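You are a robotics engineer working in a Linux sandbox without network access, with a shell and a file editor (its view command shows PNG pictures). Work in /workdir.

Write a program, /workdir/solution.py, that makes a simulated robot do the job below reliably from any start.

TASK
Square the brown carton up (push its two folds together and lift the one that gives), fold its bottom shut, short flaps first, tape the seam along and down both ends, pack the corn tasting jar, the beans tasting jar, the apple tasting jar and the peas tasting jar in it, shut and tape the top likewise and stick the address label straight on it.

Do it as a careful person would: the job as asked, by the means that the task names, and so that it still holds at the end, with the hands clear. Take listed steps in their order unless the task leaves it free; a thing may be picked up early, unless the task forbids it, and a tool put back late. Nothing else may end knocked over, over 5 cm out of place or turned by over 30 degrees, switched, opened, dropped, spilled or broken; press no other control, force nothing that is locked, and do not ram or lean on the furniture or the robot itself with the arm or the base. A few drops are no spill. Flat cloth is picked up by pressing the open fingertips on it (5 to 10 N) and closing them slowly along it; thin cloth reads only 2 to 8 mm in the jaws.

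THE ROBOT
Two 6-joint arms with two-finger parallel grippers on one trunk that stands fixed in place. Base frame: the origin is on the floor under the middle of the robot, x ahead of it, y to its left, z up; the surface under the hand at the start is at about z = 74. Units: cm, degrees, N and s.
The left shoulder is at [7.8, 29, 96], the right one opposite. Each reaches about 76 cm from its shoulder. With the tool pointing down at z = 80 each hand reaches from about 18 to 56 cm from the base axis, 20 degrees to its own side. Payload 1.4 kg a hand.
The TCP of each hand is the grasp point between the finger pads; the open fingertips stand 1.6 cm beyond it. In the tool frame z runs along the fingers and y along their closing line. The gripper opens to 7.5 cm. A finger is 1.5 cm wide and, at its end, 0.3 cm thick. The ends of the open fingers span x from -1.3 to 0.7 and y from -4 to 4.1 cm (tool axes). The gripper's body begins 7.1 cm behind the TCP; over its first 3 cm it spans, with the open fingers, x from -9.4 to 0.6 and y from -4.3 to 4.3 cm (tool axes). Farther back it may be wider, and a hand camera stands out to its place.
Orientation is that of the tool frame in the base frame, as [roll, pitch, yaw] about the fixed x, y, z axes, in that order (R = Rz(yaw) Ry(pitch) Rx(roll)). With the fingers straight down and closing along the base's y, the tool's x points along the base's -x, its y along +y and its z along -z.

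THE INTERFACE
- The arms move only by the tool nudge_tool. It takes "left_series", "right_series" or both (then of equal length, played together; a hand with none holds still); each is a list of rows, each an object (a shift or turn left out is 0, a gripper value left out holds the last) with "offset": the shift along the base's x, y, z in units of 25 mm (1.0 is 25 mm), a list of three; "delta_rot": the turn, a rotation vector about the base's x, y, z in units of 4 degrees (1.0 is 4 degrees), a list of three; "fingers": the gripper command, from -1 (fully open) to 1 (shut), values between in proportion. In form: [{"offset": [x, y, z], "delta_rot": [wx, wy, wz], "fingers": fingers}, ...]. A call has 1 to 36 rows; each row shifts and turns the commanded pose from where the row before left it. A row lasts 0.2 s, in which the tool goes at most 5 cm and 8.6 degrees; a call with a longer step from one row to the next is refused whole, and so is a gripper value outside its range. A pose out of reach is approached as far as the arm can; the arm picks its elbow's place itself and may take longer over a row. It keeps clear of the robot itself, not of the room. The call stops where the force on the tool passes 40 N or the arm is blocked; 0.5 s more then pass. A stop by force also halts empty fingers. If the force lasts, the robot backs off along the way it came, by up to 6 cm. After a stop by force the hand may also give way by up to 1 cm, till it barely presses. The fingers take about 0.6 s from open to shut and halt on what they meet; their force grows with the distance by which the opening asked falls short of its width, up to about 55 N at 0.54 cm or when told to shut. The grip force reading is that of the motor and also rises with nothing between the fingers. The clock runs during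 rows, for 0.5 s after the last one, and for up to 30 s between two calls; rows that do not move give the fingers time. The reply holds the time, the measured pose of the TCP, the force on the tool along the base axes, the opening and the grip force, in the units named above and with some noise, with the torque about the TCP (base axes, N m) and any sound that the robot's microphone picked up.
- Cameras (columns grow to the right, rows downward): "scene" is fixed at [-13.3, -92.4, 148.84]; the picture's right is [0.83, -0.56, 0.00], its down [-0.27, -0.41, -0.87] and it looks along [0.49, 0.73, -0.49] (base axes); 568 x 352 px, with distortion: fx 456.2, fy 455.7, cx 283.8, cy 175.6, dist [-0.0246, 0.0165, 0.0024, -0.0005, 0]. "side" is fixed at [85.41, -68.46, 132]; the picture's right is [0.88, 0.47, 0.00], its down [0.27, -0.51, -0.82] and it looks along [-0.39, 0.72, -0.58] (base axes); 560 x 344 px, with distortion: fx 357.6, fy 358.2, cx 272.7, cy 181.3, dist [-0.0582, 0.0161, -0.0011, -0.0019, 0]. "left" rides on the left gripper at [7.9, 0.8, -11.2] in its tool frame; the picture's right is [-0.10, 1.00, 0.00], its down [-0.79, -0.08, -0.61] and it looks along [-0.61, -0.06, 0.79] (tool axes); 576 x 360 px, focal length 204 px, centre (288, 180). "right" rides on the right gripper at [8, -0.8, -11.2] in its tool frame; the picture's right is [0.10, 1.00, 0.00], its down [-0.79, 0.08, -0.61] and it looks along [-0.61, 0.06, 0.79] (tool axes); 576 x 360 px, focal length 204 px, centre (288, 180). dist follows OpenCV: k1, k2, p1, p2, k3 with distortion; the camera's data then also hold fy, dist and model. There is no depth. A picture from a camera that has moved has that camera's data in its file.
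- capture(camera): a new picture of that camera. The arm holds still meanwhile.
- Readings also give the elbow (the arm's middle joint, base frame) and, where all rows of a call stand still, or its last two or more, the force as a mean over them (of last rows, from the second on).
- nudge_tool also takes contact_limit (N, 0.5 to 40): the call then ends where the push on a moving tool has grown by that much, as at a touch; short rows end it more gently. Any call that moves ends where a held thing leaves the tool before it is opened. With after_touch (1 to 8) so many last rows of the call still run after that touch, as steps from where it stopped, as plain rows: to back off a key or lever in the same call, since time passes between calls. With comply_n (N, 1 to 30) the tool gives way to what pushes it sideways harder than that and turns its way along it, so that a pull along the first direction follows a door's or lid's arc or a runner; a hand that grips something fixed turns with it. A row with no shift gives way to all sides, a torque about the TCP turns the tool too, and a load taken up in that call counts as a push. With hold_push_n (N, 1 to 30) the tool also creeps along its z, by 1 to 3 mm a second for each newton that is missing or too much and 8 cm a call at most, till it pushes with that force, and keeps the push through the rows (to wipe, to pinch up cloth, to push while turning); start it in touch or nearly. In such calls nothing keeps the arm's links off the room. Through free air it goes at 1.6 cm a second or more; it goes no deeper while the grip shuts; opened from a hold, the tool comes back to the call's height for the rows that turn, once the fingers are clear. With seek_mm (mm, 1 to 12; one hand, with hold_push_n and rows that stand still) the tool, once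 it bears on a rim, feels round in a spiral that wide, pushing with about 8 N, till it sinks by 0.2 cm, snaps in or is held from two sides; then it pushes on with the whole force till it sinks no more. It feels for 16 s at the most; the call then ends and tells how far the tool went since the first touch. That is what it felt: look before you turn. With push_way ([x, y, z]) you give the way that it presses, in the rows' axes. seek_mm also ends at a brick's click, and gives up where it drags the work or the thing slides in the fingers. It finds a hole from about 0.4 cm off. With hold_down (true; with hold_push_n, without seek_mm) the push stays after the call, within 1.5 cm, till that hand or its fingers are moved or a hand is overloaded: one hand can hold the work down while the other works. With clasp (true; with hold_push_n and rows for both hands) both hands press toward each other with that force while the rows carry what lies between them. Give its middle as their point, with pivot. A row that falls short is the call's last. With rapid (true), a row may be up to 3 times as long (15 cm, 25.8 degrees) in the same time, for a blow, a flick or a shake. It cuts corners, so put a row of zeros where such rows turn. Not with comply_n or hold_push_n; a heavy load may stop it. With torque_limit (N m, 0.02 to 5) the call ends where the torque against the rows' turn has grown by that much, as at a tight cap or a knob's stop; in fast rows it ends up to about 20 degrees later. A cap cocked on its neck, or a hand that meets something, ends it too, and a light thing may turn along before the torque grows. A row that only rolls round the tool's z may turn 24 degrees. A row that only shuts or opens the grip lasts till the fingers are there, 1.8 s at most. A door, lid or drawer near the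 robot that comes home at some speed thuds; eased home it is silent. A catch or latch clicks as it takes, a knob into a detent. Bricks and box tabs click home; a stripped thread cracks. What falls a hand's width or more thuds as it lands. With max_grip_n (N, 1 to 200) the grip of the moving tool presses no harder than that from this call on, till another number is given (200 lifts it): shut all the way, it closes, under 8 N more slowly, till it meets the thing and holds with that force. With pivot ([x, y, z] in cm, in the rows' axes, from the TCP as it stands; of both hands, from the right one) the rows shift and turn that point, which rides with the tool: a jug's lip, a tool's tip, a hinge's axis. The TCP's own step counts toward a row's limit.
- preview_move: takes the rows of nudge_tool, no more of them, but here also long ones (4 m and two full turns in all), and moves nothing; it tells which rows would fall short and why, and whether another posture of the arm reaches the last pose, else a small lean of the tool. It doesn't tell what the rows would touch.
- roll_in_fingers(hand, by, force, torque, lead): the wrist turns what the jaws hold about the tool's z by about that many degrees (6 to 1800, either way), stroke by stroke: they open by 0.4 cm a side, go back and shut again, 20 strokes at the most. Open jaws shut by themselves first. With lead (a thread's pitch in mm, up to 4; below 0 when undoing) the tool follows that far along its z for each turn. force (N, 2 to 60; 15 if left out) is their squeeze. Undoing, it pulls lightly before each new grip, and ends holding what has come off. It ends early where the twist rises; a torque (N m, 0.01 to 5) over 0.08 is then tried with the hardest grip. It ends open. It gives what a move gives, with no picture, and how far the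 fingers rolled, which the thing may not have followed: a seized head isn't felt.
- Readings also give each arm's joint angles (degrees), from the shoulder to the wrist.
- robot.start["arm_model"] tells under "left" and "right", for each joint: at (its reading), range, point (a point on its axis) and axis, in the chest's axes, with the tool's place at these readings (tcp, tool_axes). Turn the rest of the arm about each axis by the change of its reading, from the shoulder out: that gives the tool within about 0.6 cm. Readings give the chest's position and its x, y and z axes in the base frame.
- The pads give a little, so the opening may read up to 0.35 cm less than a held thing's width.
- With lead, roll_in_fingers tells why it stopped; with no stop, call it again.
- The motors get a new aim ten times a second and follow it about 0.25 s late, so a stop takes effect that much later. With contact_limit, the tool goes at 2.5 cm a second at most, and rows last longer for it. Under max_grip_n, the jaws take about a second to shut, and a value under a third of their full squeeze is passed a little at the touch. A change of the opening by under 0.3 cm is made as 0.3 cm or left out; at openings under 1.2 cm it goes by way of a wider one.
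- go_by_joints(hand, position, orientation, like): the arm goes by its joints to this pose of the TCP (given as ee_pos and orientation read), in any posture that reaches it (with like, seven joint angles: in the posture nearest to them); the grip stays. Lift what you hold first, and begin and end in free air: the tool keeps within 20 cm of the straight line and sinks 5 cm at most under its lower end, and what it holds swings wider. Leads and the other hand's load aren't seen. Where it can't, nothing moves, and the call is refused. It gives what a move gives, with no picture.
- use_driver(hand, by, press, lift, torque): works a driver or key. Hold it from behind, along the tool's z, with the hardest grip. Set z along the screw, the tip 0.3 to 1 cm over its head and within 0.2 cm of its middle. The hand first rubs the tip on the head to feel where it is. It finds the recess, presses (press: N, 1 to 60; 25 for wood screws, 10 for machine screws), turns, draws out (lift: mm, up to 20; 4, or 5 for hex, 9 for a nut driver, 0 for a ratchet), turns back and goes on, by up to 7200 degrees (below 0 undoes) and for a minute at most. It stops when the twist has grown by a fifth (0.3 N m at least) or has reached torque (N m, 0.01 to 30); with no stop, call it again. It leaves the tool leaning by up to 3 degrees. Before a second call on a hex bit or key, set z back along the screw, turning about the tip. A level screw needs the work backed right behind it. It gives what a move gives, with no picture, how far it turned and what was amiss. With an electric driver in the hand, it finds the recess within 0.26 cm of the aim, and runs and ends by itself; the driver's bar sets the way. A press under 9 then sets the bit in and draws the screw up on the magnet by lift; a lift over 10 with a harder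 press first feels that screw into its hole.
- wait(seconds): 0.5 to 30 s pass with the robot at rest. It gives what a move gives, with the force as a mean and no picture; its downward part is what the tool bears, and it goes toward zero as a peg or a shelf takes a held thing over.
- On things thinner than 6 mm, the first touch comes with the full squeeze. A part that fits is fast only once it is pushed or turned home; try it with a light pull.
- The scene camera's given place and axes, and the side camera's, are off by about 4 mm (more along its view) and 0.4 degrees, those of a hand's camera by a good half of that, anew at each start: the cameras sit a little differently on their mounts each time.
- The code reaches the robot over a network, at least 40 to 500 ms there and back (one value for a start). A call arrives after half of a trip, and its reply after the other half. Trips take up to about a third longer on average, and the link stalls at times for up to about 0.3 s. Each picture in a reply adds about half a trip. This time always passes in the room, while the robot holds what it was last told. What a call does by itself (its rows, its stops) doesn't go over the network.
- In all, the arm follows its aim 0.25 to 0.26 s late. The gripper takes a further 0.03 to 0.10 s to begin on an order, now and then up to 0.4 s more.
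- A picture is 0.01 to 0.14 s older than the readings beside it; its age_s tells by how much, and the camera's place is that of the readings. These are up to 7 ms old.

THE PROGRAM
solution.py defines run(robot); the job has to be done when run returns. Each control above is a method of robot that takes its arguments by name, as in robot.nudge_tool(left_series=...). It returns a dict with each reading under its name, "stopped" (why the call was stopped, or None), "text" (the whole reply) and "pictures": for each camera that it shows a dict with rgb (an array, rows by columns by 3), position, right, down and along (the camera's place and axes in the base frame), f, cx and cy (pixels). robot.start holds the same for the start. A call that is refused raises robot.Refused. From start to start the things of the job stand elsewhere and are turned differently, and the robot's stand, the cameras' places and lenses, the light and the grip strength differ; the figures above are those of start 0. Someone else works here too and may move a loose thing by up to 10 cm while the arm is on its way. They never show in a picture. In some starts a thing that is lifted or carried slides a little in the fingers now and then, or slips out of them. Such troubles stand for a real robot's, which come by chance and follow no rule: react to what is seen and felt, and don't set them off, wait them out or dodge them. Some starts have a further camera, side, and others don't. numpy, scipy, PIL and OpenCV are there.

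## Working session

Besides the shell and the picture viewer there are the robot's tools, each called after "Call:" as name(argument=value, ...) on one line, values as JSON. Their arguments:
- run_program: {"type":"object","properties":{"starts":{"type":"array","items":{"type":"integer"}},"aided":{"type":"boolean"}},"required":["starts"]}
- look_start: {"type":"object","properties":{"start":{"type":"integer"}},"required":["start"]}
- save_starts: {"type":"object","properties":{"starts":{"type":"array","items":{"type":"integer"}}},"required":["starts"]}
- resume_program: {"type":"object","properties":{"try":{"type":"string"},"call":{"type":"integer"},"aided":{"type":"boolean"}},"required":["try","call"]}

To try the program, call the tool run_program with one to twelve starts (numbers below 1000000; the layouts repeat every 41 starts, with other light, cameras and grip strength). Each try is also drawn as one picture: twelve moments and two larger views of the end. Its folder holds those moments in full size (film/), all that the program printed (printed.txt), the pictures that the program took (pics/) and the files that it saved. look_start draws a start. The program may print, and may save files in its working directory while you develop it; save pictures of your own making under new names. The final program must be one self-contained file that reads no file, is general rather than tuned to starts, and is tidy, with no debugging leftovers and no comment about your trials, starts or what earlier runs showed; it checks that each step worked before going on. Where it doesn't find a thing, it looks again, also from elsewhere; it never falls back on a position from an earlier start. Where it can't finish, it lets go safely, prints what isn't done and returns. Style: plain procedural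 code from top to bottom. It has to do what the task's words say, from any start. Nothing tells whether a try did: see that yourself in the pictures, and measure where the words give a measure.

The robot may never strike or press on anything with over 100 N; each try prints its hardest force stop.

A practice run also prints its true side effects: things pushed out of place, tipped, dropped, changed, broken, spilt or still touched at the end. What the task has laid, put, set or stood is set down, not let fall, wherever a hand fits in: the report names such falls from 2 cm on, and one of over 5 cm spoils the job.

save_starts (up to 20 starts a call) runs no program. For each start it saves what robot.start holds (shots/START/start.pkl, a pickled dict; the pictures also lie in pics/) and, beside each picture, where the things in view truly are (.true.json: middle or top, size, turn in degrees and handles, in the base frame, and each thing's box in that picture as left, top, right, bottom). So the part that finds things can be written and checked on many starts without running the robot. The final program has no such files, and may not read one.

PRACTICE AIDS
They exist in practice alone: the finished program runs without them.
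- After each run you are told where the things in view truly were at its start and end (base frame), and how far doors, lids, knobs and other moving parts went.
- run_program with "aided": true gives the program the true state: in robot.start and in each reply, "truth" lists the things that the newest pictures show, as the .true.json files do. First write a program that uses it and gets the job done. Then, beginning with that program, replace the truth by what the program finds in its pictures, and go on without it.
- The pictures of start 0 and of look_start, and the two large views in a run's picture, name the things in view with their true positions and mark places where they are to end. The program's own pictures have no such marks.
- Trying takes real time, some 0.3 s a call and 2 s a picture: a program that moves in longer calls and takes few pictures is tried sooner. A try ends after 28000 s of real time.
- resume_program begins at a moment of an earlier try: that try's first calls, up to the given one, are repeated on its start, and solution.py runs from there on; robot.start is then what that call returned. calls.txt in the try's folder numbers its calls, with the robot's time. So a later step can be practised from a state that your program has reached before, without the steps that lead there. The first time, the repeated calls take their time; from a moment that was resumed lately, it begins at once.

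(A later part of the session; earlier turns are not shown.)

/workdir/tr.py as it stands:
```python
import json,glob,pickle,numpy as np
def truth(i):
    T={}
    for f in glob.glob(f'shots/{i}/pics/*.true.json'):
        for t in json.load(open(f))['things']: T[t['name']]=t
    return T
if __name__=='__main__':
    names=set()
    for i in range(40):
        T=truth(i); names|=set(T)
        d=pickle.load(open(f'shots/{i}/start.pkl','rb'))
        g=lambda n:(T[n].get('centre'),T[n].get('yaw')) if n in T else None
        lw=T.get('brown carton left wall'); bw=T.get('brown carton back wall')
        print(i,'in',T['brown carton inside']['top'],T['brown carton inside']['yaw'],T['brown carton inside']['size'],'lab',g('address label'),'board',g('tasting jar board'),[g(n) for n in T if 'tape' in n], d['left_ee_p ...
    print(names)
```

```bash
cd /workdir; cat src/p5_square.py src/p6_fold.py
```

```text
# ---------------------------------------------------------------- squaring the carton and standing it up

def outline(place, half_x, half_y):
    """Points round a rectangle on the table."""
    corners = np.array([(1, 1, 0), (-1, 1, 0), (-1, -1, 0), (1, -1, 0), (1, 1, 0)]) * [half_x, half_y, 0]
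    return level(place, TABLE + 0.5) + pieces(corners, 10)[:, 0] @ spin(Z, place[2]).T


def others():
    return solids('table', 'flat carton', 'carton')


PUSHER = {'left': (0.2, -0.3, 1.6), 'right': (0.2, -2, 1.6)}      # the fingertips that push on the folds


def squaring_way(hand, place, angle, force, tilt, lean, height=0.3):
    """The hand at its fold of the flat carton, pushing so hard, while the short walls stand at this angle.

    Once the walls are nearly upright, the right hand's other finger presses on the top, and that holds the carton.
    """
    ex, s = heading(place[2]), SIDE[hand]
    diagonal = (19 + 13.5 * np.cos(angle * DEG)) * ex + 13.5 * np.sin(angle * DEG) * Z
    crease = level(place, TABLE + 0.35) - np.interp(angle, [50, 86], [16.25, 12.25]) * ex
    lean = np.interp(angle, [65, 94], [lean, {'left': 35, 'right': 10}[hand]])
    if hand == 'left':
        gap, crease = 0, crease + (height + np.interp(angle, [40, 50], [-0.35, 0.3])) * Z
        push, at = force * dot(unit(diagonal), ex) * ex - np.interp(angle, [40, 50], [4, 0]) * Z, crease
    else:
        gap, crease = 4, crease + diagonal + np.interp(angle, [30, 70, 94], [height - 0.82, 0, -0.3]) * Z
        on_top = np.interp(angle, [84, 94], [0, 1])
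        press = np.interp(angle, [98, 108, 120, 135], [15, 10, 6, 5]) * Z + np.interp(angle, [96, 110], [5, 2]) * ex
        push, at = (on_top - 1) * force * unit(diagonal) - on_top * press, crease - 4 * on_top * ex
    R = spin(ex, tilt) @ tool(place[2] + 90 + 90 * s, lean, -90 * s)
    return way(crease + 0.02 * level(push, 0) - R @ PUSHER[hand], R, gap, push, at)


def squaring_plan(place):
    """How each hand is to be held for squaring the carton at this place, and the room that this leaves."""
    grips, least = {}, 9
    for hand, angles, leans in (('left', [9, 65, 95], (33, 27)), ('right', [9, 50, 70, 95, 136], (25,))):
        def plan(*grip):
            at = squaring_way(hand, place, 2, 0, *grip)
            return ([shifted(at, (0.6 + up / 5) * SIDE[hand] * heading(place[2]) + up * Z) for up in (8, 5, 0)]
                    + [squaring_way(hand, place, angle, 22 if angle < 20 else 6, *grip) for angle in angles])

        grips[hand], spare = choose(hand, plan, product((-24, -12, 0, 12, 24), leans), others(),
                                    lambda tilt, lean: abs(tilt) / 40 - lean / 40)
        least = min(least, spare)
    return grips, min(least, standing_plan(np.r_[place - 2.8 * heading(place[2]), 84], 'lying')[1])


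def standing_ways(state, stance, tilt, facing, half_turn, pitch, nearer):
    """The right hand's way to the uppermost flap, on till the carton hangs from it, down at the work place, and off."""
    if stance == 'lying':
        turn, hinge, deep, after = 0, 6.93 * heading(state[3]) + HINGE[1] * Z, 16, 'on legs'
    else:
        turn, hinge, deep, after = -90, 9.68 * Y + HINGE[0] * Z, 8.9, 'upright'
    origin, axes = carton_frame(state, stance)
    axes, place = axes @ spin(Z, turn), PLACE['work']

    def grip(origin, axes, bend=0, gap=0):
        return way(origin + axes @ (hinge + 3 * Z), axes @ spin(X, -bend) @ spin(Y, tilt) * [facing, -facing, -1], gap)

    at = grip(origin, axes, pitch, WIDE)
    ways = [shifted(at, -7.5 * at.R[:, 2]), shifted(at, 0.6 * Z), shifted(at, 2.8 * Z - 1.5 * axes[:, 2], 1.2 + pitch / 35)]
    for raised in np.linspace(pitch, 78, 4):
        height = TABLE + 1.2 + (deep - hinge[2]) * np.sin(raised * DEG) + hinge[1] * np.cos(raised * DEG)
        ways.append(grip(level(origin + (place - origin) * nearer * raised / 78, height), axes @ spin(X, -raised)))
    down = grip(level(place, STANCES[after][1]), spin(Z, place[2] + turn + half_turn))
    return ways + [shifted(down, 2.5 * Z), down, shifted(down, 6 * Z - 3 * heading(place[2]), 4)]


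def standing_plan(state, stance):
    options = product((-24, -12, 0, 12, 24), (1, -1), (0, 180), (20, 35), (0.4, 1))
    grip, spare = choose('right', lambda *grip: standing_ways(state, stance, *grip), options, others(),
                         lambda tilt, facing, half_turn, pitch, nearer: (abs(tilt) + pitch) / 60)
    return standing_ways(state, stance, *grip), spare


def squaring_place(gain):
    """The nearest place with room to square the carton; it is worth moving only for this gain in room."""
    now = PLACE['flat carton']
    places = np.array([now] + list(product(range(30, 48, 2), range(-32, -3, 2), range(-125, -44, 10))))
    best = -99, now
    for place in places[np.argsort(norm((places - now) * [1, 1, 0.25]))]:
        swept = distance(np.array([outline(p, 17.2, 11.4) for p in np.linspace(now, place, 9)]), others()).min(1)
        spare = min(swept.min() + max(0, 1 - swept[0]), on_table(outline(place, 16.5, 4.5)).min() + 2)
        if spare > best[0]:
            spare = min(spare + 0.3, squaring_plan(place)[1]) + gain * (place == now).all()
            best = max(best, (spare, place), key=lambda result: result[0])
        if best[0] > 1.2:
            break
    return best[1]


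def sliding_ways(goal):
    """For each hand, its way to draw the flat carton to the goal with the fingertips pressed on it."""
    now, ways = PLACE['flat carton'], {}
    for hand, spots in (('left', (-14, -9)), ('right', (4, 9, 13))):
        def plan(along, across, twist, lean, roll):
            tips = [level(place, TABLE + 0.9) + spin(Z, place[2]) @ [along, across, 0] for place in np.linspace(now, goal, 5)]
            R = tool(bearing(tips[2] - SHOULDER[hand]) + twist, lean, roll)
            drawn = [way(tip - 1.6 * R[:, 2], R, 0, -7 * Z + 2.3 * unit(tip - last)) for last, tip in zip(tips[:1] + tips, tips)]
            return [shifted(drawn[0], up * Z) for up in (6, 0.7)] + drawn + [shifted(drawn[-1], up * Z) for up in (0.7, 6)]

        options = product(spots, (-8, -3, 2), (-25, 0, 25), (0, 20, 40, 55), (-50, 0, 50))
        grip, _ = choose(hand, plan, options, others(), other=ways.get('left'),
                         cost=lambda along, across, twist, lean, roll: (abs(across) - abs(along)) / 30 + (lean + abs(roll)) / 200)
        ways[hand] = plan(*grip)
    return ways


def slide_flat(goal):
    ways = sliding_ways(goal)
    for hand in HANDS:
        park(hand)
    for hand in HANDS:
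        travel(hand, ways[hand][0])
    if look_again('flat carton', 'right') < 1.5:
        travel('right', ways['right'][0])
        for part, step in ((slice(1, 2), 2), (slice(2, -1), 0.8), (slice(-1, None), 2)):
            move({hand: ways[hand][part] for hand in HANDS}, step=step)
        note('flat carton', goal)
        look_again('flat carton', 'right')


def raise_walls(place, grips, height):
    """Pushes the folds together and lifts the right one; False, with the hands off again, if it does not give.

    It only gives to a push along the line between its creases, so both fingertips first feel for the table.
    """
    def both(angles, forces):
        move({hand: [squaring_way(hand, place, *push, *grips[hand], wanted[hand]) for push in zip(angles, forces)]
              for hand in HANDS}, step=0.7, turn=2.5)
        return norm(fingertip('right') - fingertip('left'))

    def fingertip(hand):
        return here(hand).p + here(hand).R @ PUSHER[hand]

    def hands_at(heights, push=0):
        move({hand: [way(w.p + heights[hand] * Z, w.R, w.gap, -push * Z)] for hand, w in beside.items()}, step=0.3)
        return {hand: np.clip(fingertip(hand)[2] - TABLE, -0.9, 1.6) for hand in HANDS}

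    ex = heading(place[2])
    beside = {hand: shifted(squaring_way(hand, place, 2, 0, *grips[hand], 0), off * ex)
              for hand, off in (('left', -0.6), ('right', 0.8))}
    move({hand: [shifted(w, 1.3 * Z)] for hand, w in beside.items()}, step=1.5)
    table = hands_at(hands_at({'left': 0, 'right': 0}, 5), 2.5)
    wanted = {'left': table['left'] - 0.3, 'right': table['right'] + height}
    wanted['right'] += 0.7 * (wanted['right'] - hands_at(wanted)['right'])
    hands_at(wanted)
    go('right', shifted(AIM['right'], -1.6 * ex), step=0.4)
    place = place + dot(fingertip('left') - level(place, 0) + 16.25 * ex, ex) * ex
    span = both([2, 2], [8, 9])
    if (abs(span - 32.5) > 1.6 or abs(both([9, 9], [22, 22]) - span) > 1.6
            or abs(both([16, 28, 40], [22, 14, 8]) - span + 1.9) > 1.3):
        both([2], [1])
        move({hand: [shifted(AIM[hand], 1.5 * Z), shifted(w, 6 * Z)] for hand, w in beside.items()}, step=1.5)
        return False
    both(range(43, 96, 4), [6] * 14)
    note_carton(np.r_[place - 2.8 * ex, 91, np.zeros(4)], 'lying')
    PLACE['flat carton'] = place
    del SOLID['flat carton']
    return True


def overbend(place, grip):
    """Bends the corners well past square and holds them there, since they spring back."""
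    ex = heading(place[2])
    go('left', shifted(AIM['left'], -0.7 * ex + Z), shifted(AIM['left'], -2.2 * ex + 8 * Z), step=2)
    park('left')
    bent = [squaring_way('right', place, angle, 0, *grip) for angle in range(97, 137, 3)]
    go('right', *bent, step=0.8, turn=2.5)
    pause(15)
    go('right', shifted(bent[-1], 2.5 * ex + 4 * Z), shifted(bent[-1], 7 * ex + 7 * Z),
       shifted(bent[-1], 11 * ex + 9 * Z), step=1)
    note_carton(np.r_[place - 2.3 * ex, 84, np.zeros(4)])


def square_up():
    PLACE['work'] = work_place()
    heights = [0.6, 0.45, 0.75, 0.6, 0.3, 0.9]
    for gain in [0.5] + [1.2] * 11:
        goal = squaring_place(gain)
        if (goal != PLACE['flat carton']).any():
            slide_flat(goal)
            continue
        grips, _ = squaring_plan(goal)
        ready = {hand: shifted(squaring_way(hand, goal, 2, 0, *grips[hand]), 1.6 * SIDE[hand] * heading(goal[2]) + 5 * Z)
                 for hand in ('right', 'left')}
        for hand in ready:
            travel(hand, ready[hand])
        if look_again('flat carton', 'right') < 0.7:
            travel('right', ready['right'])
            if raise_walls(PLACE['flat carton'], grips, heights.pop(0)):
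                overbend(PLACE['flat carton'], grips['right'])
                see_carton('right', loose=2.5, folds=3)
                need(CARTON['state'][3] > 70, 'the carton does not stay square')
                return
            need(heights, 'the carton does not open')
    need(False, 'there is no room to square the carton')


def work_place():
    """Where the carton is to stand, as (x, y, yaw): within the right hand's reach, and as near the left as it can."""
    for azimuth in range(30, 0, -1):
        place = level(SHOULDER['right'] + 41 * heading(azimuth), azimuth - 26)
        if distance(outline(place, 9.9, 7.1), others()).min() > 3.5:
            break
    return place + max(0, 1 - on_table(outline(place, 9.9, 7.1)).min()) * X


def stand_up(stance):
    """Takes the carton by its uppermost flap and stands it at the work place with that end up."""
    for _ in range(3):
        ways = approach('right', lambda: standing_plan(CARTON['state'], CARTON['stance'])[0],
                        lambda: see_carton('right', 0.7, 3, [look('right')] + fixed_views()))
        go('right', ways[1], step=1.5)
        set_jaws('right', ways[2].gap)
        go('right', ways[2], step=1)
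        if set_jaws('right', 0, 6, max_grip_n=25) > 0.12:
            break
        go('right', ways[1], ways[0])
    else:
        need(False, 'the carton\'s flap is not gripped')
    go('right', *ways[3:-3], step=1.2, turn=5)
    above, down, clear = ways[-3:]
    note_carton(np.r_[PLACE['work'], CARTON['state'][3:]], stance)
    hold('right', down, 0.7, carton_frame()[0], carton_model(CARTON['state'])[0][::5, 0], 0.3)
    travel('right', above, without=['carton'], step=2, turn=5)
    go('right', shifted(down, 0.6 * Z), step=0.6)
    del HELD['right']
    set_jaws('right', 4, max_grip_n=200)
    go('right', clear, step=1.5)
    see_carton('right', loose=2, folds=8)
# ---------------------------------------------------------------- folding the flaps

FINGERTIP = np.array([0.2, 0, 1.6])
FAR, LEFT, NEAR, RIGHT = range(4)


def folded(flap, angle):
    state = CARTON['state'].copy()
    state[4 + flap] = angle
    return state


def flap_spot(flap, angle, out_from_hinge, aside=0):
    """A spot on the outside of the flap at this angle, the flap's normal, and the force that folds it there."""
    corner, along, reach = carton_model(folded(flap, angle))[1][3 * flap + 1]
    out = unit(np.cross(along, reach))
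    spot = corner + along / 2 + aside * unit(along) + out_from_hinge * unit(reach) + 0.2 * out
    return spot, out, -np.interp(angle, [0, 20, 90], [0, 0.6, 1.4]) * norm(along) / max(out_from_hinge, 1) * out


def pushing_ways(hand, flap, last, lever, other):
    """The hand's way down to the flap, on with it to the last angle, and off; and the room that it leaves.

    Spread fingers keep the carton from turning or racking; a hand that cannot reach so pushes with shut ones.
    """
    def plan(swing, lean, skew, roll=None):
        last_pose, ways = tool(inward, lean) if roll is None else tool(ahead + skew, lean, roll - skew), []
        for (spot, out, force), R in zip(spots, spin(heading(inward + 90), np.linspace(swing, 0, 8)) @ last_pose):
            R, gap = (spin(out, skew) @ R, 4.5) if roll is None else (R, 0)
            ways.append(way(spot - R @ FINGERTIP, R, gap, force, spot))
        before = shifted(ways[0], -1.8 * heading(inward))
        return [shifted(before, 3.3 * Z), before] + ways + [shifted(ways[-1], 2 * Z - 4 * heading(inward))]

    def cost(swing, lean, skew, roll=None):
        return (abs(lean - 46) + abs(skew) + swing / 3 if roll is None else lean + 30) / 60

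    angles = np.linspace(CARTON['state'][4 + flap], last, 8)
    spots = [flap_spot(flap, angle, lever) for angle in angles]
    inward, ahead = CARTON['state'][2] + 180 + 90 * flap, bearing(spots[0][0] - SHOULDER[hand])
    carton = [carton_boxes(folded(flap, angle)) for angle in np.r_[angles[0], angles[0], np.maximum(angles, 25), last]]
    options = list(product((0, 15, 30), range(38, 71, 4), range(-36, 37, 9)))
    if flap == LEFT:
        options += product([0], range(12, 53, 8), range(-30, 91, 20), range(-90, 91, 20))
    grip, spare = choose(hand, plan, options, others(), cost, near=carton, other=other[:1] * 9 + other[-1:] * 2)
    return plan(*grip), spare


def spanning_ways():
    """The open right hand's way to back the far wall, and its way on the far flap till it spans both short ones."""
    def plan(swing, lean):
        def at(spot, share):
            R = spin(heading(yaw + 90), -share * swing) @ tool(yaw + 90, lean)
            return way(spot[0] - R @ (FINGERTIP - 3.85 * Y), R, WIDE, spot[2], spot[0])

        ways = [at(spot, share) for spot, share in zip(spots, np.r_[1, 0.3, np.linspace(0.8, 0, 7)])]
        return [shifted(w, 1.5 * heading(yaw)) for w in ways[:2]] + ways[1:2] + [shifted(ways[2], heading(yaw))] + ways[2:]

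    yaw, angles = CARTON['state'][2], np.linspace(CARTON['state'][4 + FAR], 94, 7)
    spots = [flap_spot(FAR, 0, 8), flap_spot(FAR, 0, -0.3)] + [flap_spot(FAR, angle, 5.7, -3.8) for angle in angles]
    grip, _ = choose('right', plan, product(range(0, 41, 5), (0, 6, 12)), others(), lambda swing, lean: (swing - lean) / 60)
    return plan(*grip)[:3], plan(*grip)[3:]


def fold_short_flaps():
    """Leaves the right hand holding both down."""
    backing, spanning = spanning_ways()
    near = pushing_ways('left', NEAR, 100, 3, [backing[-1], spanning[-1]])[0]
    travel('right', backing[0])
    go('right', *backing[1:], step=1)
    travel('left', near[0])
    backed = [way(*backing[-1][:2], WIDE, -0.7 * level(w.push, 0)) for w in near[1:-1]]
    move({'left': near[1:-1], 'right': backed}, step=0.6, turn=3)
    note_carton(folded(NEAR, 100))
    go('right', backing[1], spanning[0], step=1)
    see_carton('right', 0.7, 6, [look(hand) for hand in HANDS] + fixed_views())
    go('right', *spanning_ways()[1], step=0.6, turn=3)
    pause(5)
    go('left', shifted(near[-2], Z), near[-1], step=0.8)
    note_carton(np.r_[CARTON['state'][:4], 92, CARTON['state'][5], 92, CARTON['state'][7]])


def fold_shut():
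    fold_short_flaps()
    ways = {}
    for hand, flap in (('left', LEFT), ('right', RIGHT)):
        travel(hand, pushing_ways(hand, flap, 92, 4.3, [AIM[OTHER[hand]]])[0][0])
        see_carton(hand, 0.7, 6, [look(hand) for hand in HANDS] + fixed_views())
        ways[hand] = pushing_ways(hand, flap, 92, 4.3, [AIM[OTHER[hand]]])[0]
        go(hand, *ways[hand][:-1], step=0.6, turn=3)
        note_carton(folded(flap, 90))
        if hand == 'left':
            go('right', shifted(AIM['right'], 8.5 * Z - 2 * AIM['right'].R[:, 2] * [1, 1, 0]), step=1.5)
    pause(10)
    move({hand: [shifted(ways[hand][k], Z) for k in (-2, -5)] + ways[hand][:1] for hand in HANDS}, step=1)
    note_carton(np.r_[CARTON['state'][:4], 85, 55, 85, 55])
    park('left')
    see_carton('right', 0.7, [3, 10, 3, 10])
```

```bash
cd /workdir; cat src/p4_find.py; cat dev.py mock.py build.py tt.sh
```

```text
# ---------------------------------------------------------------- finding the things

# Joint angles from which the hands' cameras cover the table with the wrists turned every way.
SURVEY = {
    'left': [(5, 5, 100, 80, 80, 35), (45, 50, 55, 60, 100, 80), (75, -5, 120, 10, 120, 90),
             (60, 5, 130, 60, 125, -50), (40, 15, 130, -25, 95, -70), (5, 0, 120, 10, 55, -90),
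             (70, 50, 45, 55, 110, -95), (65, 50, 50, 70, 130, -90), (45, 40, 70, 70, 120, -90),
             (25, 30, 90, 82, 95, -50)],
    'right': [(-25, 0, 125, 50, 55, -50), (-15, 20, 70, 70, 90, -85), (15, 25, 115, 65, 130, -55),
              (35, 35, 75, 80, 130, -80), (60, 0, 95, 80, 115, -105), (60, 30, 110, -20, 125, -95),
              (40, 25, 120, -40, 125, 100), (40, 45, 70, 45, 55, 105), (45, 35, 85, 75, 70, 100),
              (-15, 15, 105, 70, 65, 95)]}
GRAIN = 0.4     # of the grids on which things are searched for


def plan_view(views, middle, reach):
    """A grid on the level round the middle, and the median tone that the views show there, less the table's."""
    axes = [np.arange(-r, r, GRAIN) for r in np.broadcast_to(reach, 2)]
    grid = middle + np.stack(np.meshgrid(*axes, 0, indexing='ij'), -1)[:, :, 0]
    layers = []
    for view in views:
        pixels, ahead = project(view, grid), depth(view, grid)
        seen = (ahead > 3) & (sample(view['clear'], pixels) > 990) & (unit(view['at'] - grid)[..., 2] > 0.4)
        layers.append(np.where(seen[..., None], sample(view['tone'], pixels) - LINK['wood'][view['camera']], 99))
    layers = np.sort(layers, axis=0)
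    count = (layers < 99).sum(0, keepdims=True)
    median = sum(np.take_along_axis(layers, k // 2, 0)[0] for k in (np.maximum(count - 1, 0), count)) / 2
    return grid, np.where(count[0] > 0, median, 0)


def learn_wood(views):
    """Notes the tone that the table has in each camera."""
    LINK['wood'] = {camera: np.zeros(3) for camera in FAULT}
    for camera in LINK['cameras']:
        tone = plan_view([v for v in views if v['camera'] == camera], np.array([50, -10, TABLE]), (18, 50))[1]
        tone = tone[tone.any(-1)]
        redness = np.argsort(tone[:, 1])
        LINK['wood'][camera] = np.median(tone[redness[len(tone) // 2:]], axis=0)


def within(u, v, half_u, half_v):
    return (np.abs(u) < half_u) & (np.abs(v) < half_v)


def carton_shape(shear, flaps):
    """The carton about its middle, its long side along x; the flaps' folds are given for +z, then for -z."""
    a, b = 9.5 * X, 6.75 * heading(shear)
    corners, edges, faces = [a - b, a + b, b - a, -a - b, a - b], [], []
    for k, (p, q) in enumerate(zip(corners, corners[1:])):
        along, half, count = unit(q - p), HINGE[k % 2], 5 + 2 * (k % 2)
        out = np.cross(along, Z)
        faces.append([p + 0.175 * out - half * Z, q - p, 2 * half * Z])
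        edges += [pieces([c + 0.35 * out - half * Z, c + 0.35 * out + half * Z], 3) for c in (p, q)]
        for up, fold in ((Z, flaps[k] * DEG), (-Z, flaps[k + 4] * DEG)):
            reach, skin = FLAP * (np.cos(fold) * up - np.sin(fold) * out), 0.175 * (np.cos(fold) * out + np.sin(fold) * up)
            ends = np.array([p + 0.15 * along, q - 0.15 * along]) + 0.175 * out + half * up
            rim = np.array([ends[0], ends[0] + reach, ends[1] + reach, ends[1]])
            faces.append([ends[0], ends[1] - ends[0], reach])
            edges += [pieces(rim + skin, [3, count, 3]), pieces(rim - skin, [3, count, 3]), pieces(ends + skin, count)]
    return np.concatenate(edges), np.array(faces)


Kind = namedtuple('Kind', 'height sign pattern reach yaws shape boxes')
KINDS = {
    'flat carton': Kind(
        75.0, lambda light, red, yellow: np.interp(red, [-0.9, -0.45, -0.1], [0, 1, -0.5]) * (light > -0.4),
        lambda u, v: (within(u, v, 16.4, 11.2), within(u, v, 18.4, 13.2)), 23, range(-160, 20, 4),
        placed(carton_shape(2, np.zeros(8)), 74.585 * Z, spin(X, 90)), [((0, 0, 74.6), (16.5, 11.4, 0.6))]),
    'board': Kind(
        74.8, lambda light, red, yellow: np.clip(-red, 0.4, 0.9) * (light > -0.6),
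        lambda u, v: (within(u, v, 9, 8.5), within(u, v, 11, 10.5)), 16, range(0, 180, 5),
        block((0, 0, 74.4), (9, 8.5, 0.4)), [((0, 0, 74.4), (9, 8.5, 0.4))]),
    'jar': Kind(
        81.0, lambda light, red, yellow: 0.5 * np.clip(light, -0.2, 1) - yellow,
        lambda u, v: (np.hypot(u, v) < 1.8, np.abs(np.hypot(u, v) - 2.5) < 0.4), 4, [0],
        joined([ring(81 * Z, 1.75), ring(81 * Z, 2.15), ring(80.8 * Z, 2.5)]), [((0, 0, 77.5), (2.5, 2.5, 3.5))]),
    'label': Kind(
        81.5, lambda light, red, yellow: light,
        lambda u, v: (within(u, v, 5, 3), within(u - 3, v, 5.5, 5.8)), 11, range(-60, 61, 5),
        joined([block((0, 0, 81.5), (5, 3, 0.01)), block((3.55, 0, 77.6), (5.5, 6, 3.6))]),
        [((3.3, 0, 77.7), (5.9, 6, 3.75))]),
    'gun': Kind(
        78.8, lambda light, red, yellow: np.clip(red - yellow, 0.3, 1.3),
        lambda u, v: ((np.hypot(u - 3.9, v - 1) < 3.5) | within(u + 9, v + 1.9, 5.5, 1),
                      (np.hypot(u - 3.9, v - 1) < 6.5) | within(u + 9, v + 1.9, 8, 4)), 19, range(-60, 61, 4),
        joined([ring((3.7, 0.9, 79.2), 3.82), ring((3.7, 0.9, 79.2), 5.53), block((-8.8, -1.85, 76.3), (6.45, 1, 2))]),
        [((3.9, 1, 76.9), (5.3, 5.3, 2.9)), ((11, -3, 76.9), (4.4, 3.3, 2.9)), ((-8, -1.9, 76), (7.4, 1.3, 2.2))]),
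    'corner': Kind(
        TABLE, lambda light, red, yellow: np.clip(red, -0.6, 0),
        lambda u, v: (within(u - 20, v + 2, 20, 2) | within(u - 2, v + 30, 2, 30),
                      within(u - 18, v, 22, 4) | within(u, v + 28, 4, 32)), 61, range(-14, 15, 2),
        (pieces([(40, 0, TABLE), (0, 0, TABLE), (0, -100, TABLE)], [8, 25]), np.zeros((0, 3, 3))), []),
}


def shape_at(kind, place):
    return placed(KINDS[kind].shape, level(place, 0), spin(Z, place[2]))


def search(views, kind, middle, reach, taken=()):
    """Roughly where (x, y, yaw) near the middle the sign of this kind of thing stands out most in its pattern."""
    height, sign, pattern, size, yaws = KINDS[kind][:5]
    grid, tone = plan_view(views, level(middle, height), np.add(reach, size))
    values, rim = sign(*np.moveaxis(tone, -1, 0)).astype(np.float32), int(size / GRAIN)
    cells = grid[:2 * rim + 1, :2 * rim + 1] - grid[rim, rim]
    places = grid[rim:-rim, rim:-rim, :2].reshape(-1, 2)
    barred = sum(norm(places - place[:2]) < 4 for place in taken)
    found = []
    for yaw in yaws:
        inside, around = pattern(cells @ heading(yaw), cells @ heading(yaw + 90))
        around = around & ~inside
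        weights = (inside / inside.sum() - around / around.sum()).astype(np.float32)
        match = cv2.matchTemplate(values, weights, cv2.TM_CCORR).ravel() - 9 * barred
        found.append((match.max(), *places[match.argmax()], yaw))
    return np.array(max(found)[1:])


def settle(views, kind, place):
    """Exactly where it lies, and how well its edges agree."""
    spread = [0.6, 0.6, 0 if kind == 'jar' else 3]
    turns = (0, 180) if kind == 'flat carton' else (0,)
    return max((fit(views, lambda x: shape_at(kind, x), place + turn * Z, spread, (1, 0.3)) for turn in turns),
               key=lambda result: result[1])


def locate(views, kind, middle, reach, taken=(), tries=3):
    """The best fitting of the likeliest few places, and its score."""
    taken, found = list(taken), []
    for _ in range(tries):
        taken.append(search(views, kind, middle, reach, taken))
        found.append(settle(views, kind, taken[-1]))
        if found[-1][1] > 0.36:
            break
    return max(found, key=lambda result: result[1])


def calibrate(views, matches, things):
    """Refines the faults by the edges of things (kind, place) whose sizes and heights are known."""
    def middles(x):
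        return np.concatenate([shape_at(kind, place)[0].mean(1) for (kind, _), place in zip(things, x.reshape(-1, 3))])

    def misfit(x):
        points = middles(x)
        off = [(dot(project(v, points[seen]), normal) - found) / v['focus'][0] / DEG for v, seen, normal, found in marks]
        return np.concatenate([mismatch(views, matches)] + off)

    x = np.concatenate([place for _, place in things])
    for span, tolerances in ((8, (0.8, 0.5, 0.3, 0.3)), (4, (0.3, 0.2, 0.15, 0.15)), (3, (0.15, 0.12, 0.12, 0.12))):
        shape = joined([shape_at(kind, place) for (kind, _), place in zip(things, x.reshape(-1, 3))])
        marks, offsets = [], np.arange(-span, span + 1)
        for view in views:
            seen, normal, strength = profiles(view, shape, span)
            peak = offsets[np.argmax(strength * np.exp(-(offsets / span) ** 2), axis=1)]
            strength = strength * (np.abs(offsets - peak[:, None]) < 2) + 1e-9
            found = dot(project(view, shape[0][seen].mean(1)), normal) + strength @ offsets / strength.sum(1)
            sharp = strength.max(1) > 0.2
            marks.append((view, seen[sharp], normal[sharp], found[sharp]))
        x = adjust(views, misfit, tolerances, x, [1, 1, 3] * len(things))
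    return x.reshape(-1, 3)


def placard_box(views, matches):
    """The leaning placard at the back of the table, from the spots on it that two pictures show."""
    at, (a, b) = sight_lines(views, matches)
    across = np.cross(b, np.cross(a, b))
    spots = at[0] + a * (dot(at[1] - at[0], across) / (dot(a, across) + 1e-9))[:, None] - TABLE * Z
    sure = (np.abs(mismatch(views, matches)) < 0.15) & (norm(across) > 0.15)
    spots = spots[sure & (np.abs(spots - [80, -20, 17]) < [32, 45, 11]).all(1)]
    need(len(spots) > 10, 'the back of the table is not seen')
    found = []
    for yaw in range(-45, 46):
        local = spots @ spin(Z, yaw) @ spin(Y, 31)
        close = np.exp(-((local[:, :1] - local[:, 0]) / 0.6) ** 2)
        found.append((close.sum(1).max(), yaw, local[close[close.sum(1).argmax()] > 0.2]))
    _, yaw, local = max(found)
    axes, (low, high) = spin(Z, yaw) @ spin(Y, 31), np.percentile(local[:, 1], [2, 98])
    plane = np.median(local[:, 0])
    middle = [plane + 3, (low + high) / 2, plane * np.tan(31 * DEG) + 15]
    return box(axes @ middle + TABLE * Z, [3, max(22.5, 41 - (high - low) / 2), 16], axes)


def survey():
    SOLID['table'] = [box([60, 0, TABLE - 10], [60, 120, 10])]
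    SOLID['wall'] = [box([50, 48, 100], [80, 10, 60])]
    SOLID['unknown'] = [box([60, 0, 78], [60, 120, 5]), box([80, 0, 90], [22, 120, 18])]
    views = []
    park('right')
    for hand in HANDS:
        for q in SURVEY[hand]:
            travel(hand, way_at(hand, np.array(q, float), WIDE))
            views.append(look(hand))
        park(hand)
    del SOLID['unknown']
    return views + fixed_views()


def kind_of(name):
    return 'jar' if name in JARS else name


def note(name, place):
    axes = spin(Z, place[2])
    PLACE[name] = np.array(place, float)
    SOLID[name] = [box(level(place, 0) + axes @ middle, half, axes) for middle, half in KINDS[kind_of(name)].boxes]


def name_jars(views, places):
    """The places in the order of JARS: peas are greenest, beans reddest, and corn is yellower than apple."""
    tones = [plan_view(views, level(place, TABLE + 2.5), 1.4)[1].mean((0, 1)) for place in places]
    peas, *rest, beans = sorted(range(4), key=lambda k: tones[k][1])
    apple, corn = sorted(rest, key=lambda k: tones[k][2])
    return [places[k] for k in (corn, beans, apple, peas)]


def find_things(views):
    matches = match_features(views)
    adjust(views, lambda _: mismatch(views, matches), (3, 3, 2, 1.5, 1, 0.7, 0.5, 0.35, 0.25, 0.2) + (0.15,) * 5)
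    learn_wood(views)
    things = []
    for kind, middle, reach in (('corner', (23, 54), 20), ('flat carton', (43, -18), 24), ('label', (54, 12), 22),
                                ('gun', (45, -48), 19), ('board', (37, 16), (16, 22))):
        place, score = locate(views, kind, middle, reach)
        need(score > 0.25 or kind in ('corner', 'board'), 'the %s is not found' % kind)
        things.append((kind, place))
    board, jars = things[-1][1], []
    for _ in JARS:
        place, score = locate(views, 'jar', board, 15, jars, tries=6)
        need(score > 0.2, 'a jar is not found')
        jars.append(place)
    corner, *places = calibrate(views, matches, things + [('jar', place) for place in name_jars(views, jars)])
    for name, place in zip(('flat carton', 'label', 'gun', 'board') + JARS, places):
        note(name, place)
    PLACE['corner'], axes = corner, spin(Z, corner[2])
    SOLID['wall'] = [box(level(corner, 100) + 9 * axes[:, 1], [100, 10, 60], axes)]
    SOLID['placard'] = [placard_box(views, matches)]


def on_table(points):
    """How far the points lie behind the table's front edge."""
    return (points - level(PLACE['corner'], 0)) @ heading(PLACE['corner'][2])


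def glance(hand, target, far=28, turn=0):
    """A picture of the target from the hand's camera, from a place so far off and turned round it."""
    ahead, now = bearing(target - SHOULDER[hand]) + turn, AIM[hand]

    def plan(side, slope, roll):
        R = tool(ahead + side, 72 - slope, roll)
        return [way(target - R @ ([7.9, 0, -11.2] + far * spin(Y, -22) @ Z), R, now.gap if hand in HELD else WIDE)]

    def cost(side, slope, roll):
        return (abs(side) + abs(slope - 55) + abs(roll) / 2) / 100

    best, _ = choose(hand, plan, product((-40, -20, 0, 20, 40), (30, 42, 55, 68), (-40, 0, 40)), solids(), cost,
                     enough=3, other=[AIM[OTHER[hand]]])
    travel(hand, plan(*best)[0])
    return look(hand)


def look_again(name, hand):
    """Finds a thing anew, first from where the hand is, and returns how far it has moved."""
    kind, before = kind_of(name), PLACE[name]
    taken = [PLACE[jar] for jar in JARS if jar != name and jar in PLACE and kind == 'jar']
    views = [look(hand)] + (fixed_views() if kind == 'flat carton' else [])
    for turn in (0, 35, -35, None):
        place, score = settle(views, kind, before)
        if score < 0.36:
            place, score = locate(views, kind, before, 13, taken)
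        if score > (0.34 if turn == 0 else 0.28):
            note(name, place)
            return norm((place - before) * [1, 1, 0.2])
        need(turn is not None, 'the %s is lost from sight' % kind)
        views = [glance(hand, level(before, KINDS[kind].height), 32, turn)] + (fixed_views() if turn == 0 else views)


def approach(hand, plan, moved):
    """Goes to the first waypoint of the plan till a look from there shows its thing unmoved; returns the plan."""
    for _ in range(4):
        travel(hand, plan()[0])
        if moved() < 1.5:
            ways = plan()
            travel(hand, ways[0])
            return ways
    need(False, 'a thing does not stay where it is')


# How the carton may stand: its tilt, the height of its middle and the fold of the flaps at its other end.
STANCES = {'lying': (spin(X, 90), 81.1, 0), 'on legs': (np.eye(3), 85.35, 0),
           'on end': (spin(Y, -90), 83.85, 90), 'upright': (np.eye(3), 78.7, 90)}


def carton_frame(state=None, stance=None):
    """The carton's middle and axes; x runs along its long side, z out of the end that is being worked on."""
    state, stance = CARTON['state'] if state is None else state, stance or CARTON['stance']
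    tilt, height, _ = STANCES[stance]
    sunk = 6.75 * (1 - np.sin(state[3] * DEG)) * (stance == 'lying')
    return level(state, height - sunk), spin(Z, state[2]) @ tilt


def carton_model(state):
    return placed(carton_shape(state[3], np.r_[state[4:], [STANCES[CARTON['stance']][2]] * 4]), *carton_frame(state))


def carton_boxes(state):
    return [box(corner + (a + b) / 2, [norm(a) / 2, norm(b) / 2, 0.2], unit(np.array([a, b, np.cross(a, b)])).T)
            for corner, a, b in carton_model(np.asarray(state, float))[1]]


def note_carton(state, stance=None):
    CARTON.update(state=np.array(state, float), stance=stance or CARTON['stance'])
    SOLID['carton'] = carton_boxes(CARTON['state'])


def see_carton(hand, loose=1.0, folds=6, views=None):
    """Measures the carton, which may be loose cm and its folds so many degrees off; returns how far it has moved."""
    before = CARTON['state']
    spread = np.r_[loose, loose, 4 * loose, 2 + 2 * loose, np.broadcast_to(folds, 4)]
    views = views or [glance(hand, carton_frame()[0])] + fixed_views()
    for turn in (40, -40, None):
        state, score = fit(views, carton_model, before, spread)
        if score < 0.38:
            starts = [before + np.r_[r * heading(a), np.zeros(5)] for r in (4, 9) for a in range(0, 360, 360 // (r + 2))]
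            rough = [fit(views, carton_model, start, np.r_[2, 2, 10, 3, spread[4:] / 2], (1, 0.3)) for start in starts]
            other = fit(views, carton_model, max(rough, key=lambda result: result[1])[0], spread)
            state, score = other if other[1] > score else (state, score)
        if score > 0.34:
            note_carton(state)
            return norm(state[:2] - before[:2]) + abs(state[2] - before[2]) / 6
        need(turn is not None, 'the carton is not as it should be')
        views = views + [glance(hand, carton_frame()[0], 32, turn)]


def connect(robot):
    LINK.update(robot=robot, now=robot.start, cameras=list(robot.start['pictures']))
    for hand in HANDS:
        take_as_aim(hand)
import sys,pickle,time,os,traceback
sys.path.insert(0,'/workdir')
import job
from job import *
np.set_printoptions(precision=2,suppress=True,linewidth=170)
TRUE={}
def tone(rgb):
    red, green, blue = cv2.split(np.log(cv2.GaussianBlur(rgb.astype(np.float32), (0, 0), 0.6) + 12))
    return cv2.merge([green, 3 * (red - green), 1.5 * (green - blue)])
def slim(views): return [{k:(x.astype(np.float16) if k=='clear' else x) for k,x in v.items() if k!='tone'} for v in views]
def fat(views): return [dict(v,clear=v['clear'].astype(np.float32),tone=tone(v['rgb'])) for v in views]
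class Spy:
    def __init__(s,robot): s.robot=robot; s.start=robot.start; s.n=0; s.note(robot.start)
    def note(s,r):
        for t in r.get('truth',[]): TRUE[t['name'].replace('brown carton ','')]=dict(t,call=s.n)
        for l in r.get('text','').split('\n'):
            if s.n and l and not l.startswith(('left_','right_','clock','chest','stopped','picture','A new','truth')) and 'joints allow' not in l and not(l.startswith('heard') and 'thud' not in l) and 'left_ee_pos' in r:
                print('  NOTE',s.n,l.replace(' hand out of reach, approached as far as the arm can','')[:110])
    def __getattr__(s,name):
        def call(**kw):
            s.n+=1; r=getattr(s.robot,name)(**kw)
            if name!='capture': r.pop('truth',None); s.moved=s.n
            if r.get('stopped'): print('  STOP',s.n,str(r['stopped'])[:80])
            s.note(r); return r
        return call
def true_places(T):
    P={}
    if 'inside' in T:
        i=T['inside']; P['flat carton']=np.r_[(np.array(i['top'])+4*heading(i['yaw']+90)+6.75*heading(i['yaw']))[:2],i['yaw']]
    for k,n,d in [('board','tasting jar board',0),('label','address label',90),('gun','red tape gun',0)]+[(j,j+' tasting jar',0) for j in ('corn','beans','apple','peas')]:
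        if n in T: P[k]=np.r_[T[n]['centre'][:2],T[n]['yaw']+d]
    return P
def true_carton(tag=''):
    T={k:t for k,t in TRUE.items() if t['call']>LINK['robot'].moved}; sh=None
    for n in ('left wall','right wall','back wall'):
        if n in T: sh=T[n]['now'] if n!='back wall' else 180-T[n]['now']
    if sh is None: return print(tag,'no truth')
    k=np.cos(sh*DEG)*6.8; s=np.sin(sh*DEG); W={'front':(-k,-6.9*s,4.55),'back':(k,6.9*s,4.55),'left':(-9.7,0,4.2),'right':(9.7,0,4.2)}; A=[]; B=[]
    for w,(a,b,h) in W.items():
        n='brown carton' if w=='front' else w+' wall'
        if n in T: A.append([a,b,0]); B.append(T[n]['centre'])
        for e,sg in (('top',-1),('bottom',1)):
            if '%s %s flap'%(w,e) in T: A.append([a,b,sg*h]); B.append(T['%s %s flap'%(w,e)]['pivot'])
    A=np.array(A); B=np.array(B); M=Rotation.align_vectors(B-B.mean(0),A-A.mean(0))[0].as_matrix(); O=B.mean(0)-M@A.mean(0)
    o,ax=carton_frame(); end='bottom' if M[:,2]@ax[:,2]>0 else 'top'; f=[]
    for d in (X,Y,-X,-Y):
        w=max(W,key=lambda w:unit(M@[*W[w][:2],0])@ax@d); t=T.get('%s %s flap'%(w,end)); f.append('%d'%round(t['now']) if t else '?')
    x=M[:,0]*np.sign(M[:,0]@ax[:,0]); z=M[:,2]*np.sign(M[:,2]@ax[:,2]); r=Rotation.from_matrix(np.c_[x,np.cross(z,x),z]@ax.T).as_rotvec(degrees=True)
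    st=CARTON['state']; print(tag,'n%d t%d'%(LINK['robot'].n,LINK['now']['clock']),'est %.1f %.1f y%d s%d'%tuple(st[:4]),*st[4:].round().astype(int),'| true d%.1f %.1f %.1f r%d %d %d s%d'%(*(O-o),*r.round(),sh),*f)
SCORE=[0]
def spy_on():
    f0,s0=job.fit,job.see_carton
    def fit(*a,**k):
        r=f0(*a,**k); SCORE[0]=r[1]; return r
    def see(*a,**k):
        try: return s0(*a,**k)
        finally: true_carton('see %.2f'%SCORE[0])
    job.fit,job.see_carton=fit,see; n0=job.send; l0=job.settle
    def trace(*a): print(LINK['robot'].n,*a,file=open('trace.txt','a'))
    def send(tracks,**k):
        r=n0(tracks,**k); f=[x.name for x in traceback.extract_stack() if x.name not in('send','go','move','both')][-1]
        trace(f,*['%s tip%s d%s F%s T%s w%.1f'%(h[0],(here(h).p+1.6*here(h).R[:,2]).round(1),(here(h).p-AIM[h].p).round(1),reading(h,'force').round().astype(int),reading(h,'wrist_torque').round(1),reading(h,'grip_width')) for h in tracks]); return r
    def settle(v,k,p):
        r=l0(v,k,p); trace('settle',k,len(v),r[0].round(1),'%.2f'%r[1]); return r
    job.send,job.settle=send,settle
STATE=('SENT','AIM','HELD','FAULT','PLACE','SOLID','CARTON')
def save(name):
    pickle.dump(({k:getattr(job,k) for k in STATE},{k:v for k,v in LINK.items() if k not in('robot','now')},LINK['robot'].n,LINK['now']['clock']),open('state_%s.pkl'%name,'wb')); print('== %s n%d t%d'%(name,LINK['robot'].n,LINK['now']['clock']))
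def restore(robot):
    import glob
    for f in sorted(glob.glob('/workdir/runs/*/state_*.pkl'),reverse=True):
        S,L,n,t=pickle.load(open(f,'rb'))
        if abs(t-robot.start['clock'])<0.25 and all(norm(S['SENT'][h][0]-robot.start[h+'_ee_pos'])<6 for h in HANDS):
            for k in STATE: getattr(job,k).clear(); getattr(job,k).update(S[k])
            LINK.update(L,robot=robot,now=robot.start); robot.n=robot.moved=n; return f.split('state_')[1][:-4]
    raise RuntimeError('no state for %s'%robot.start['clock'])
def practise(robot,steps):
    robot=Spy(robot); spy_on(); names=[n for n,_ in steps]
    if robot.start['clock']>1: steps=steps[names.index(restore(robot))+1:]
    else: connect(robot)
    for n,f in steps:
        try: f()
        except Exception as e:
            print('FAILED',n,'n%d'%robot.n,repr(e)[:200],[(x.name,x.lineno) for x in traceback.extract_tb(e.__traceback__)[2:]]); fixed_views(); 'state' in CARTON and true_carton('end'); return
        LINK['now']=robot.wait(seconds=0.5); save(n)
from dev import *
class Mock:
    def __init__(s,start=0):
        d=pickle.load(open('/workdir/shots/%d/start.pkl'%start,'rb')); s.start=d; s.t=0; s.n=0; s.stop=0.3; s.w={h:7.5 for h in HANDS}
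        s.P={h:(np.array(d[h+'_ee_pos']),Rotation.from_euler('xyz',d[h+'_orientation'],degrees=True)) for h in HANDS}
    def reply(s):
        r={'stopped':None,'text':'','clock':s.t}
        for h in HANDS: r.update({h+'_ee_pos':s.P[h][0],h+'_orientation':s.P[h][1].as_euler('xyz',degrees=True),h+'_grip_width':s.w[h],h+'_force':[0,0,0],h+'_wrist_torque':[0,0,0],h+'_grip_force':0})
        return r
    def nudge_tool(s,**kw):
        s.n+=1
        for h in HANDS:
            for row in kw.get(h+'_series',[]):
                assert norm(np.array(row['offset']))<=2 and norm(np.array(row['delta_rot']))<=2.15 and len(kw[h+'_series'])<=36
                s.P[h]=(s.P[h][0]+2.5*np.array(row['offset']),Rotation.from_rotvec(4*np.array(row['delta_rot']),degrees=True)*s.P[h][1]); s.w[h]=max((1-row['fingers'])*3.75,s.stop)
        for h in HANDS:
            if h+'_series' in kw and AIM[h].push.any():
                q=joints_for(h,*SENT[h])[0]-SERVO_GIVE*joint_torques(h,commanded(h,AIM[h])[1],AIM[h].push); p,R=frames(h,q)[:2]; s.P[h]=(p,Rotation.from_matrix(R))
            elif h+'_series' in kw: s.P[h]=(SENT[h][0],Rotation.from_matrix(SENT[h][1]))
        s.t+=0.7+0.2*max(len(kw.get(h+'_series',[])) for h in HANDS); return s.reply()
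    def wait(s,seconds): s.t+=seconds; return s.reply()
    def capture(s,camera): return {'pictures':s.start['pictures']}
from tr import truth
def scene(s):
    "the things of a layout, from the saved truth"
    for d in (AIM,HELD,PLACE,SOLID,CARTON): d.clear()
    connect(Mock(s)); P=true_places({k.replace('brown carton ',''):t for k,t in truth(s).items()}); R=pickle.load(open('/workdir/tmp/rooms.pkl','rb'))[s]
    P.setdefault('gun',R['gun'])
    for j in JARS: P.setdefault(j,P['board'])
    for n,p in P.items(): note(n,p)
    c=PLACE['corner']=R['corner']; A=spin(Z,c[2]); SOLID['table']=[box([60,0,64],[60,120,10])]; SOLID['wall']=[box(level(c,100)+9*A[:,1],[100,10,60],A)]
    B=A@spin(Y,31); SOLID['placard']=[box(np.maximum(level(c,74)+A@[45,-67,0],[63,-99,0])+B@[3,0,15],[3,23,16],B)]
    for h in HANDS: 
        w=way_at(h,PARK[h],7.5); LINK['robot'].P[h]=(w.p,Rotation.from_matrix(w.R)); LINK['now']=LINK['robot'].reply(); take_as_aim(h)
def blind():
    job.look=lambda c:None; job.look_again=lambda *a:0; job.locate=lambda v,k,p,*a,**kw:(p,1)
    def see(hand,loose=1,folds=6,views=None):
        if not views: glance(hand,carton_frame()[0])
        return 0
    job.norm_=job.norm
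    job.see_carton=see; c0=job.choose
    def ch(*a,**k):
        r=c0(*a,**k); CH[sys._getframe(1).f_code.co_name+':%d'%sys._getframe(1).f_lineno+a[0][0]]=r; return r
    job.choose=ch
CH={}
def load(run,name,s=0):
    S,L,n,t=pickle.load(open('/workdir/runs/%s/state_%s.pkl'%(run,name),'rb')); scene(s); blind()
    for k in STATE: getattr(job,k).clear(); getattr(job,k).update(S[k])
    LINK.update(L)
    for h in HANDS: LINK['robot'].P[h]=(SENT[h][0],Rotation.from_matrix(SENT[h][1]))
    LINK['now']=LINK['robot'].reply()
def why(hand,ways,other=None,boxes=None):
    w=stack(ways); _,q,sp=commanded(hand,w); A=arm_balls(hand,q,w.gap); out=['spare',sp.round().astype(int),'own %.1f'%A[2].min(),'box %.1f'%(distance(A[0],boxes or others())-A[1]).min(),'q',q[sp.argmin()].round().astype(int)]
    if other:
        o=stack(other); B=arm_balls(OTHER[hand],commanded(OTHER[hand],o)[1],o.gap); b=between(A,B); k=b.argmin(); f=lambda r:r+1.5*(r>3.5)
        D=norm(A[0][k][:,None]-B[0][min(k,len(other)-1)])-f(A[1])[:,None]-f(B[1]); out+=['apart %.1f'%b.min(),k,*np.unravel_index(D.argmin(),D.shape)]
    print(hand,*out)
import glob
src='\n\n'.join(open(f).read().rstrip()+'\n' for f in sorted(glob.glob('/workdir/src/p*.py')))
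open('/workdir/job.py','w').write(src)
print(len(src.split('\n')),'lines')
#!/bin/bash
# tt.sh run from to
awk -v a=$2 -v b=$3 '$1>=a && $1<=b' runs/$1/trace.txt | sed -E 's/ ([lr]) tip/ \1/g; s/ +/ /g; s/\[ /[/g; s/-?0\. /0 /g; s/-?0\.\]/0]/g' | cut -c1-170
```

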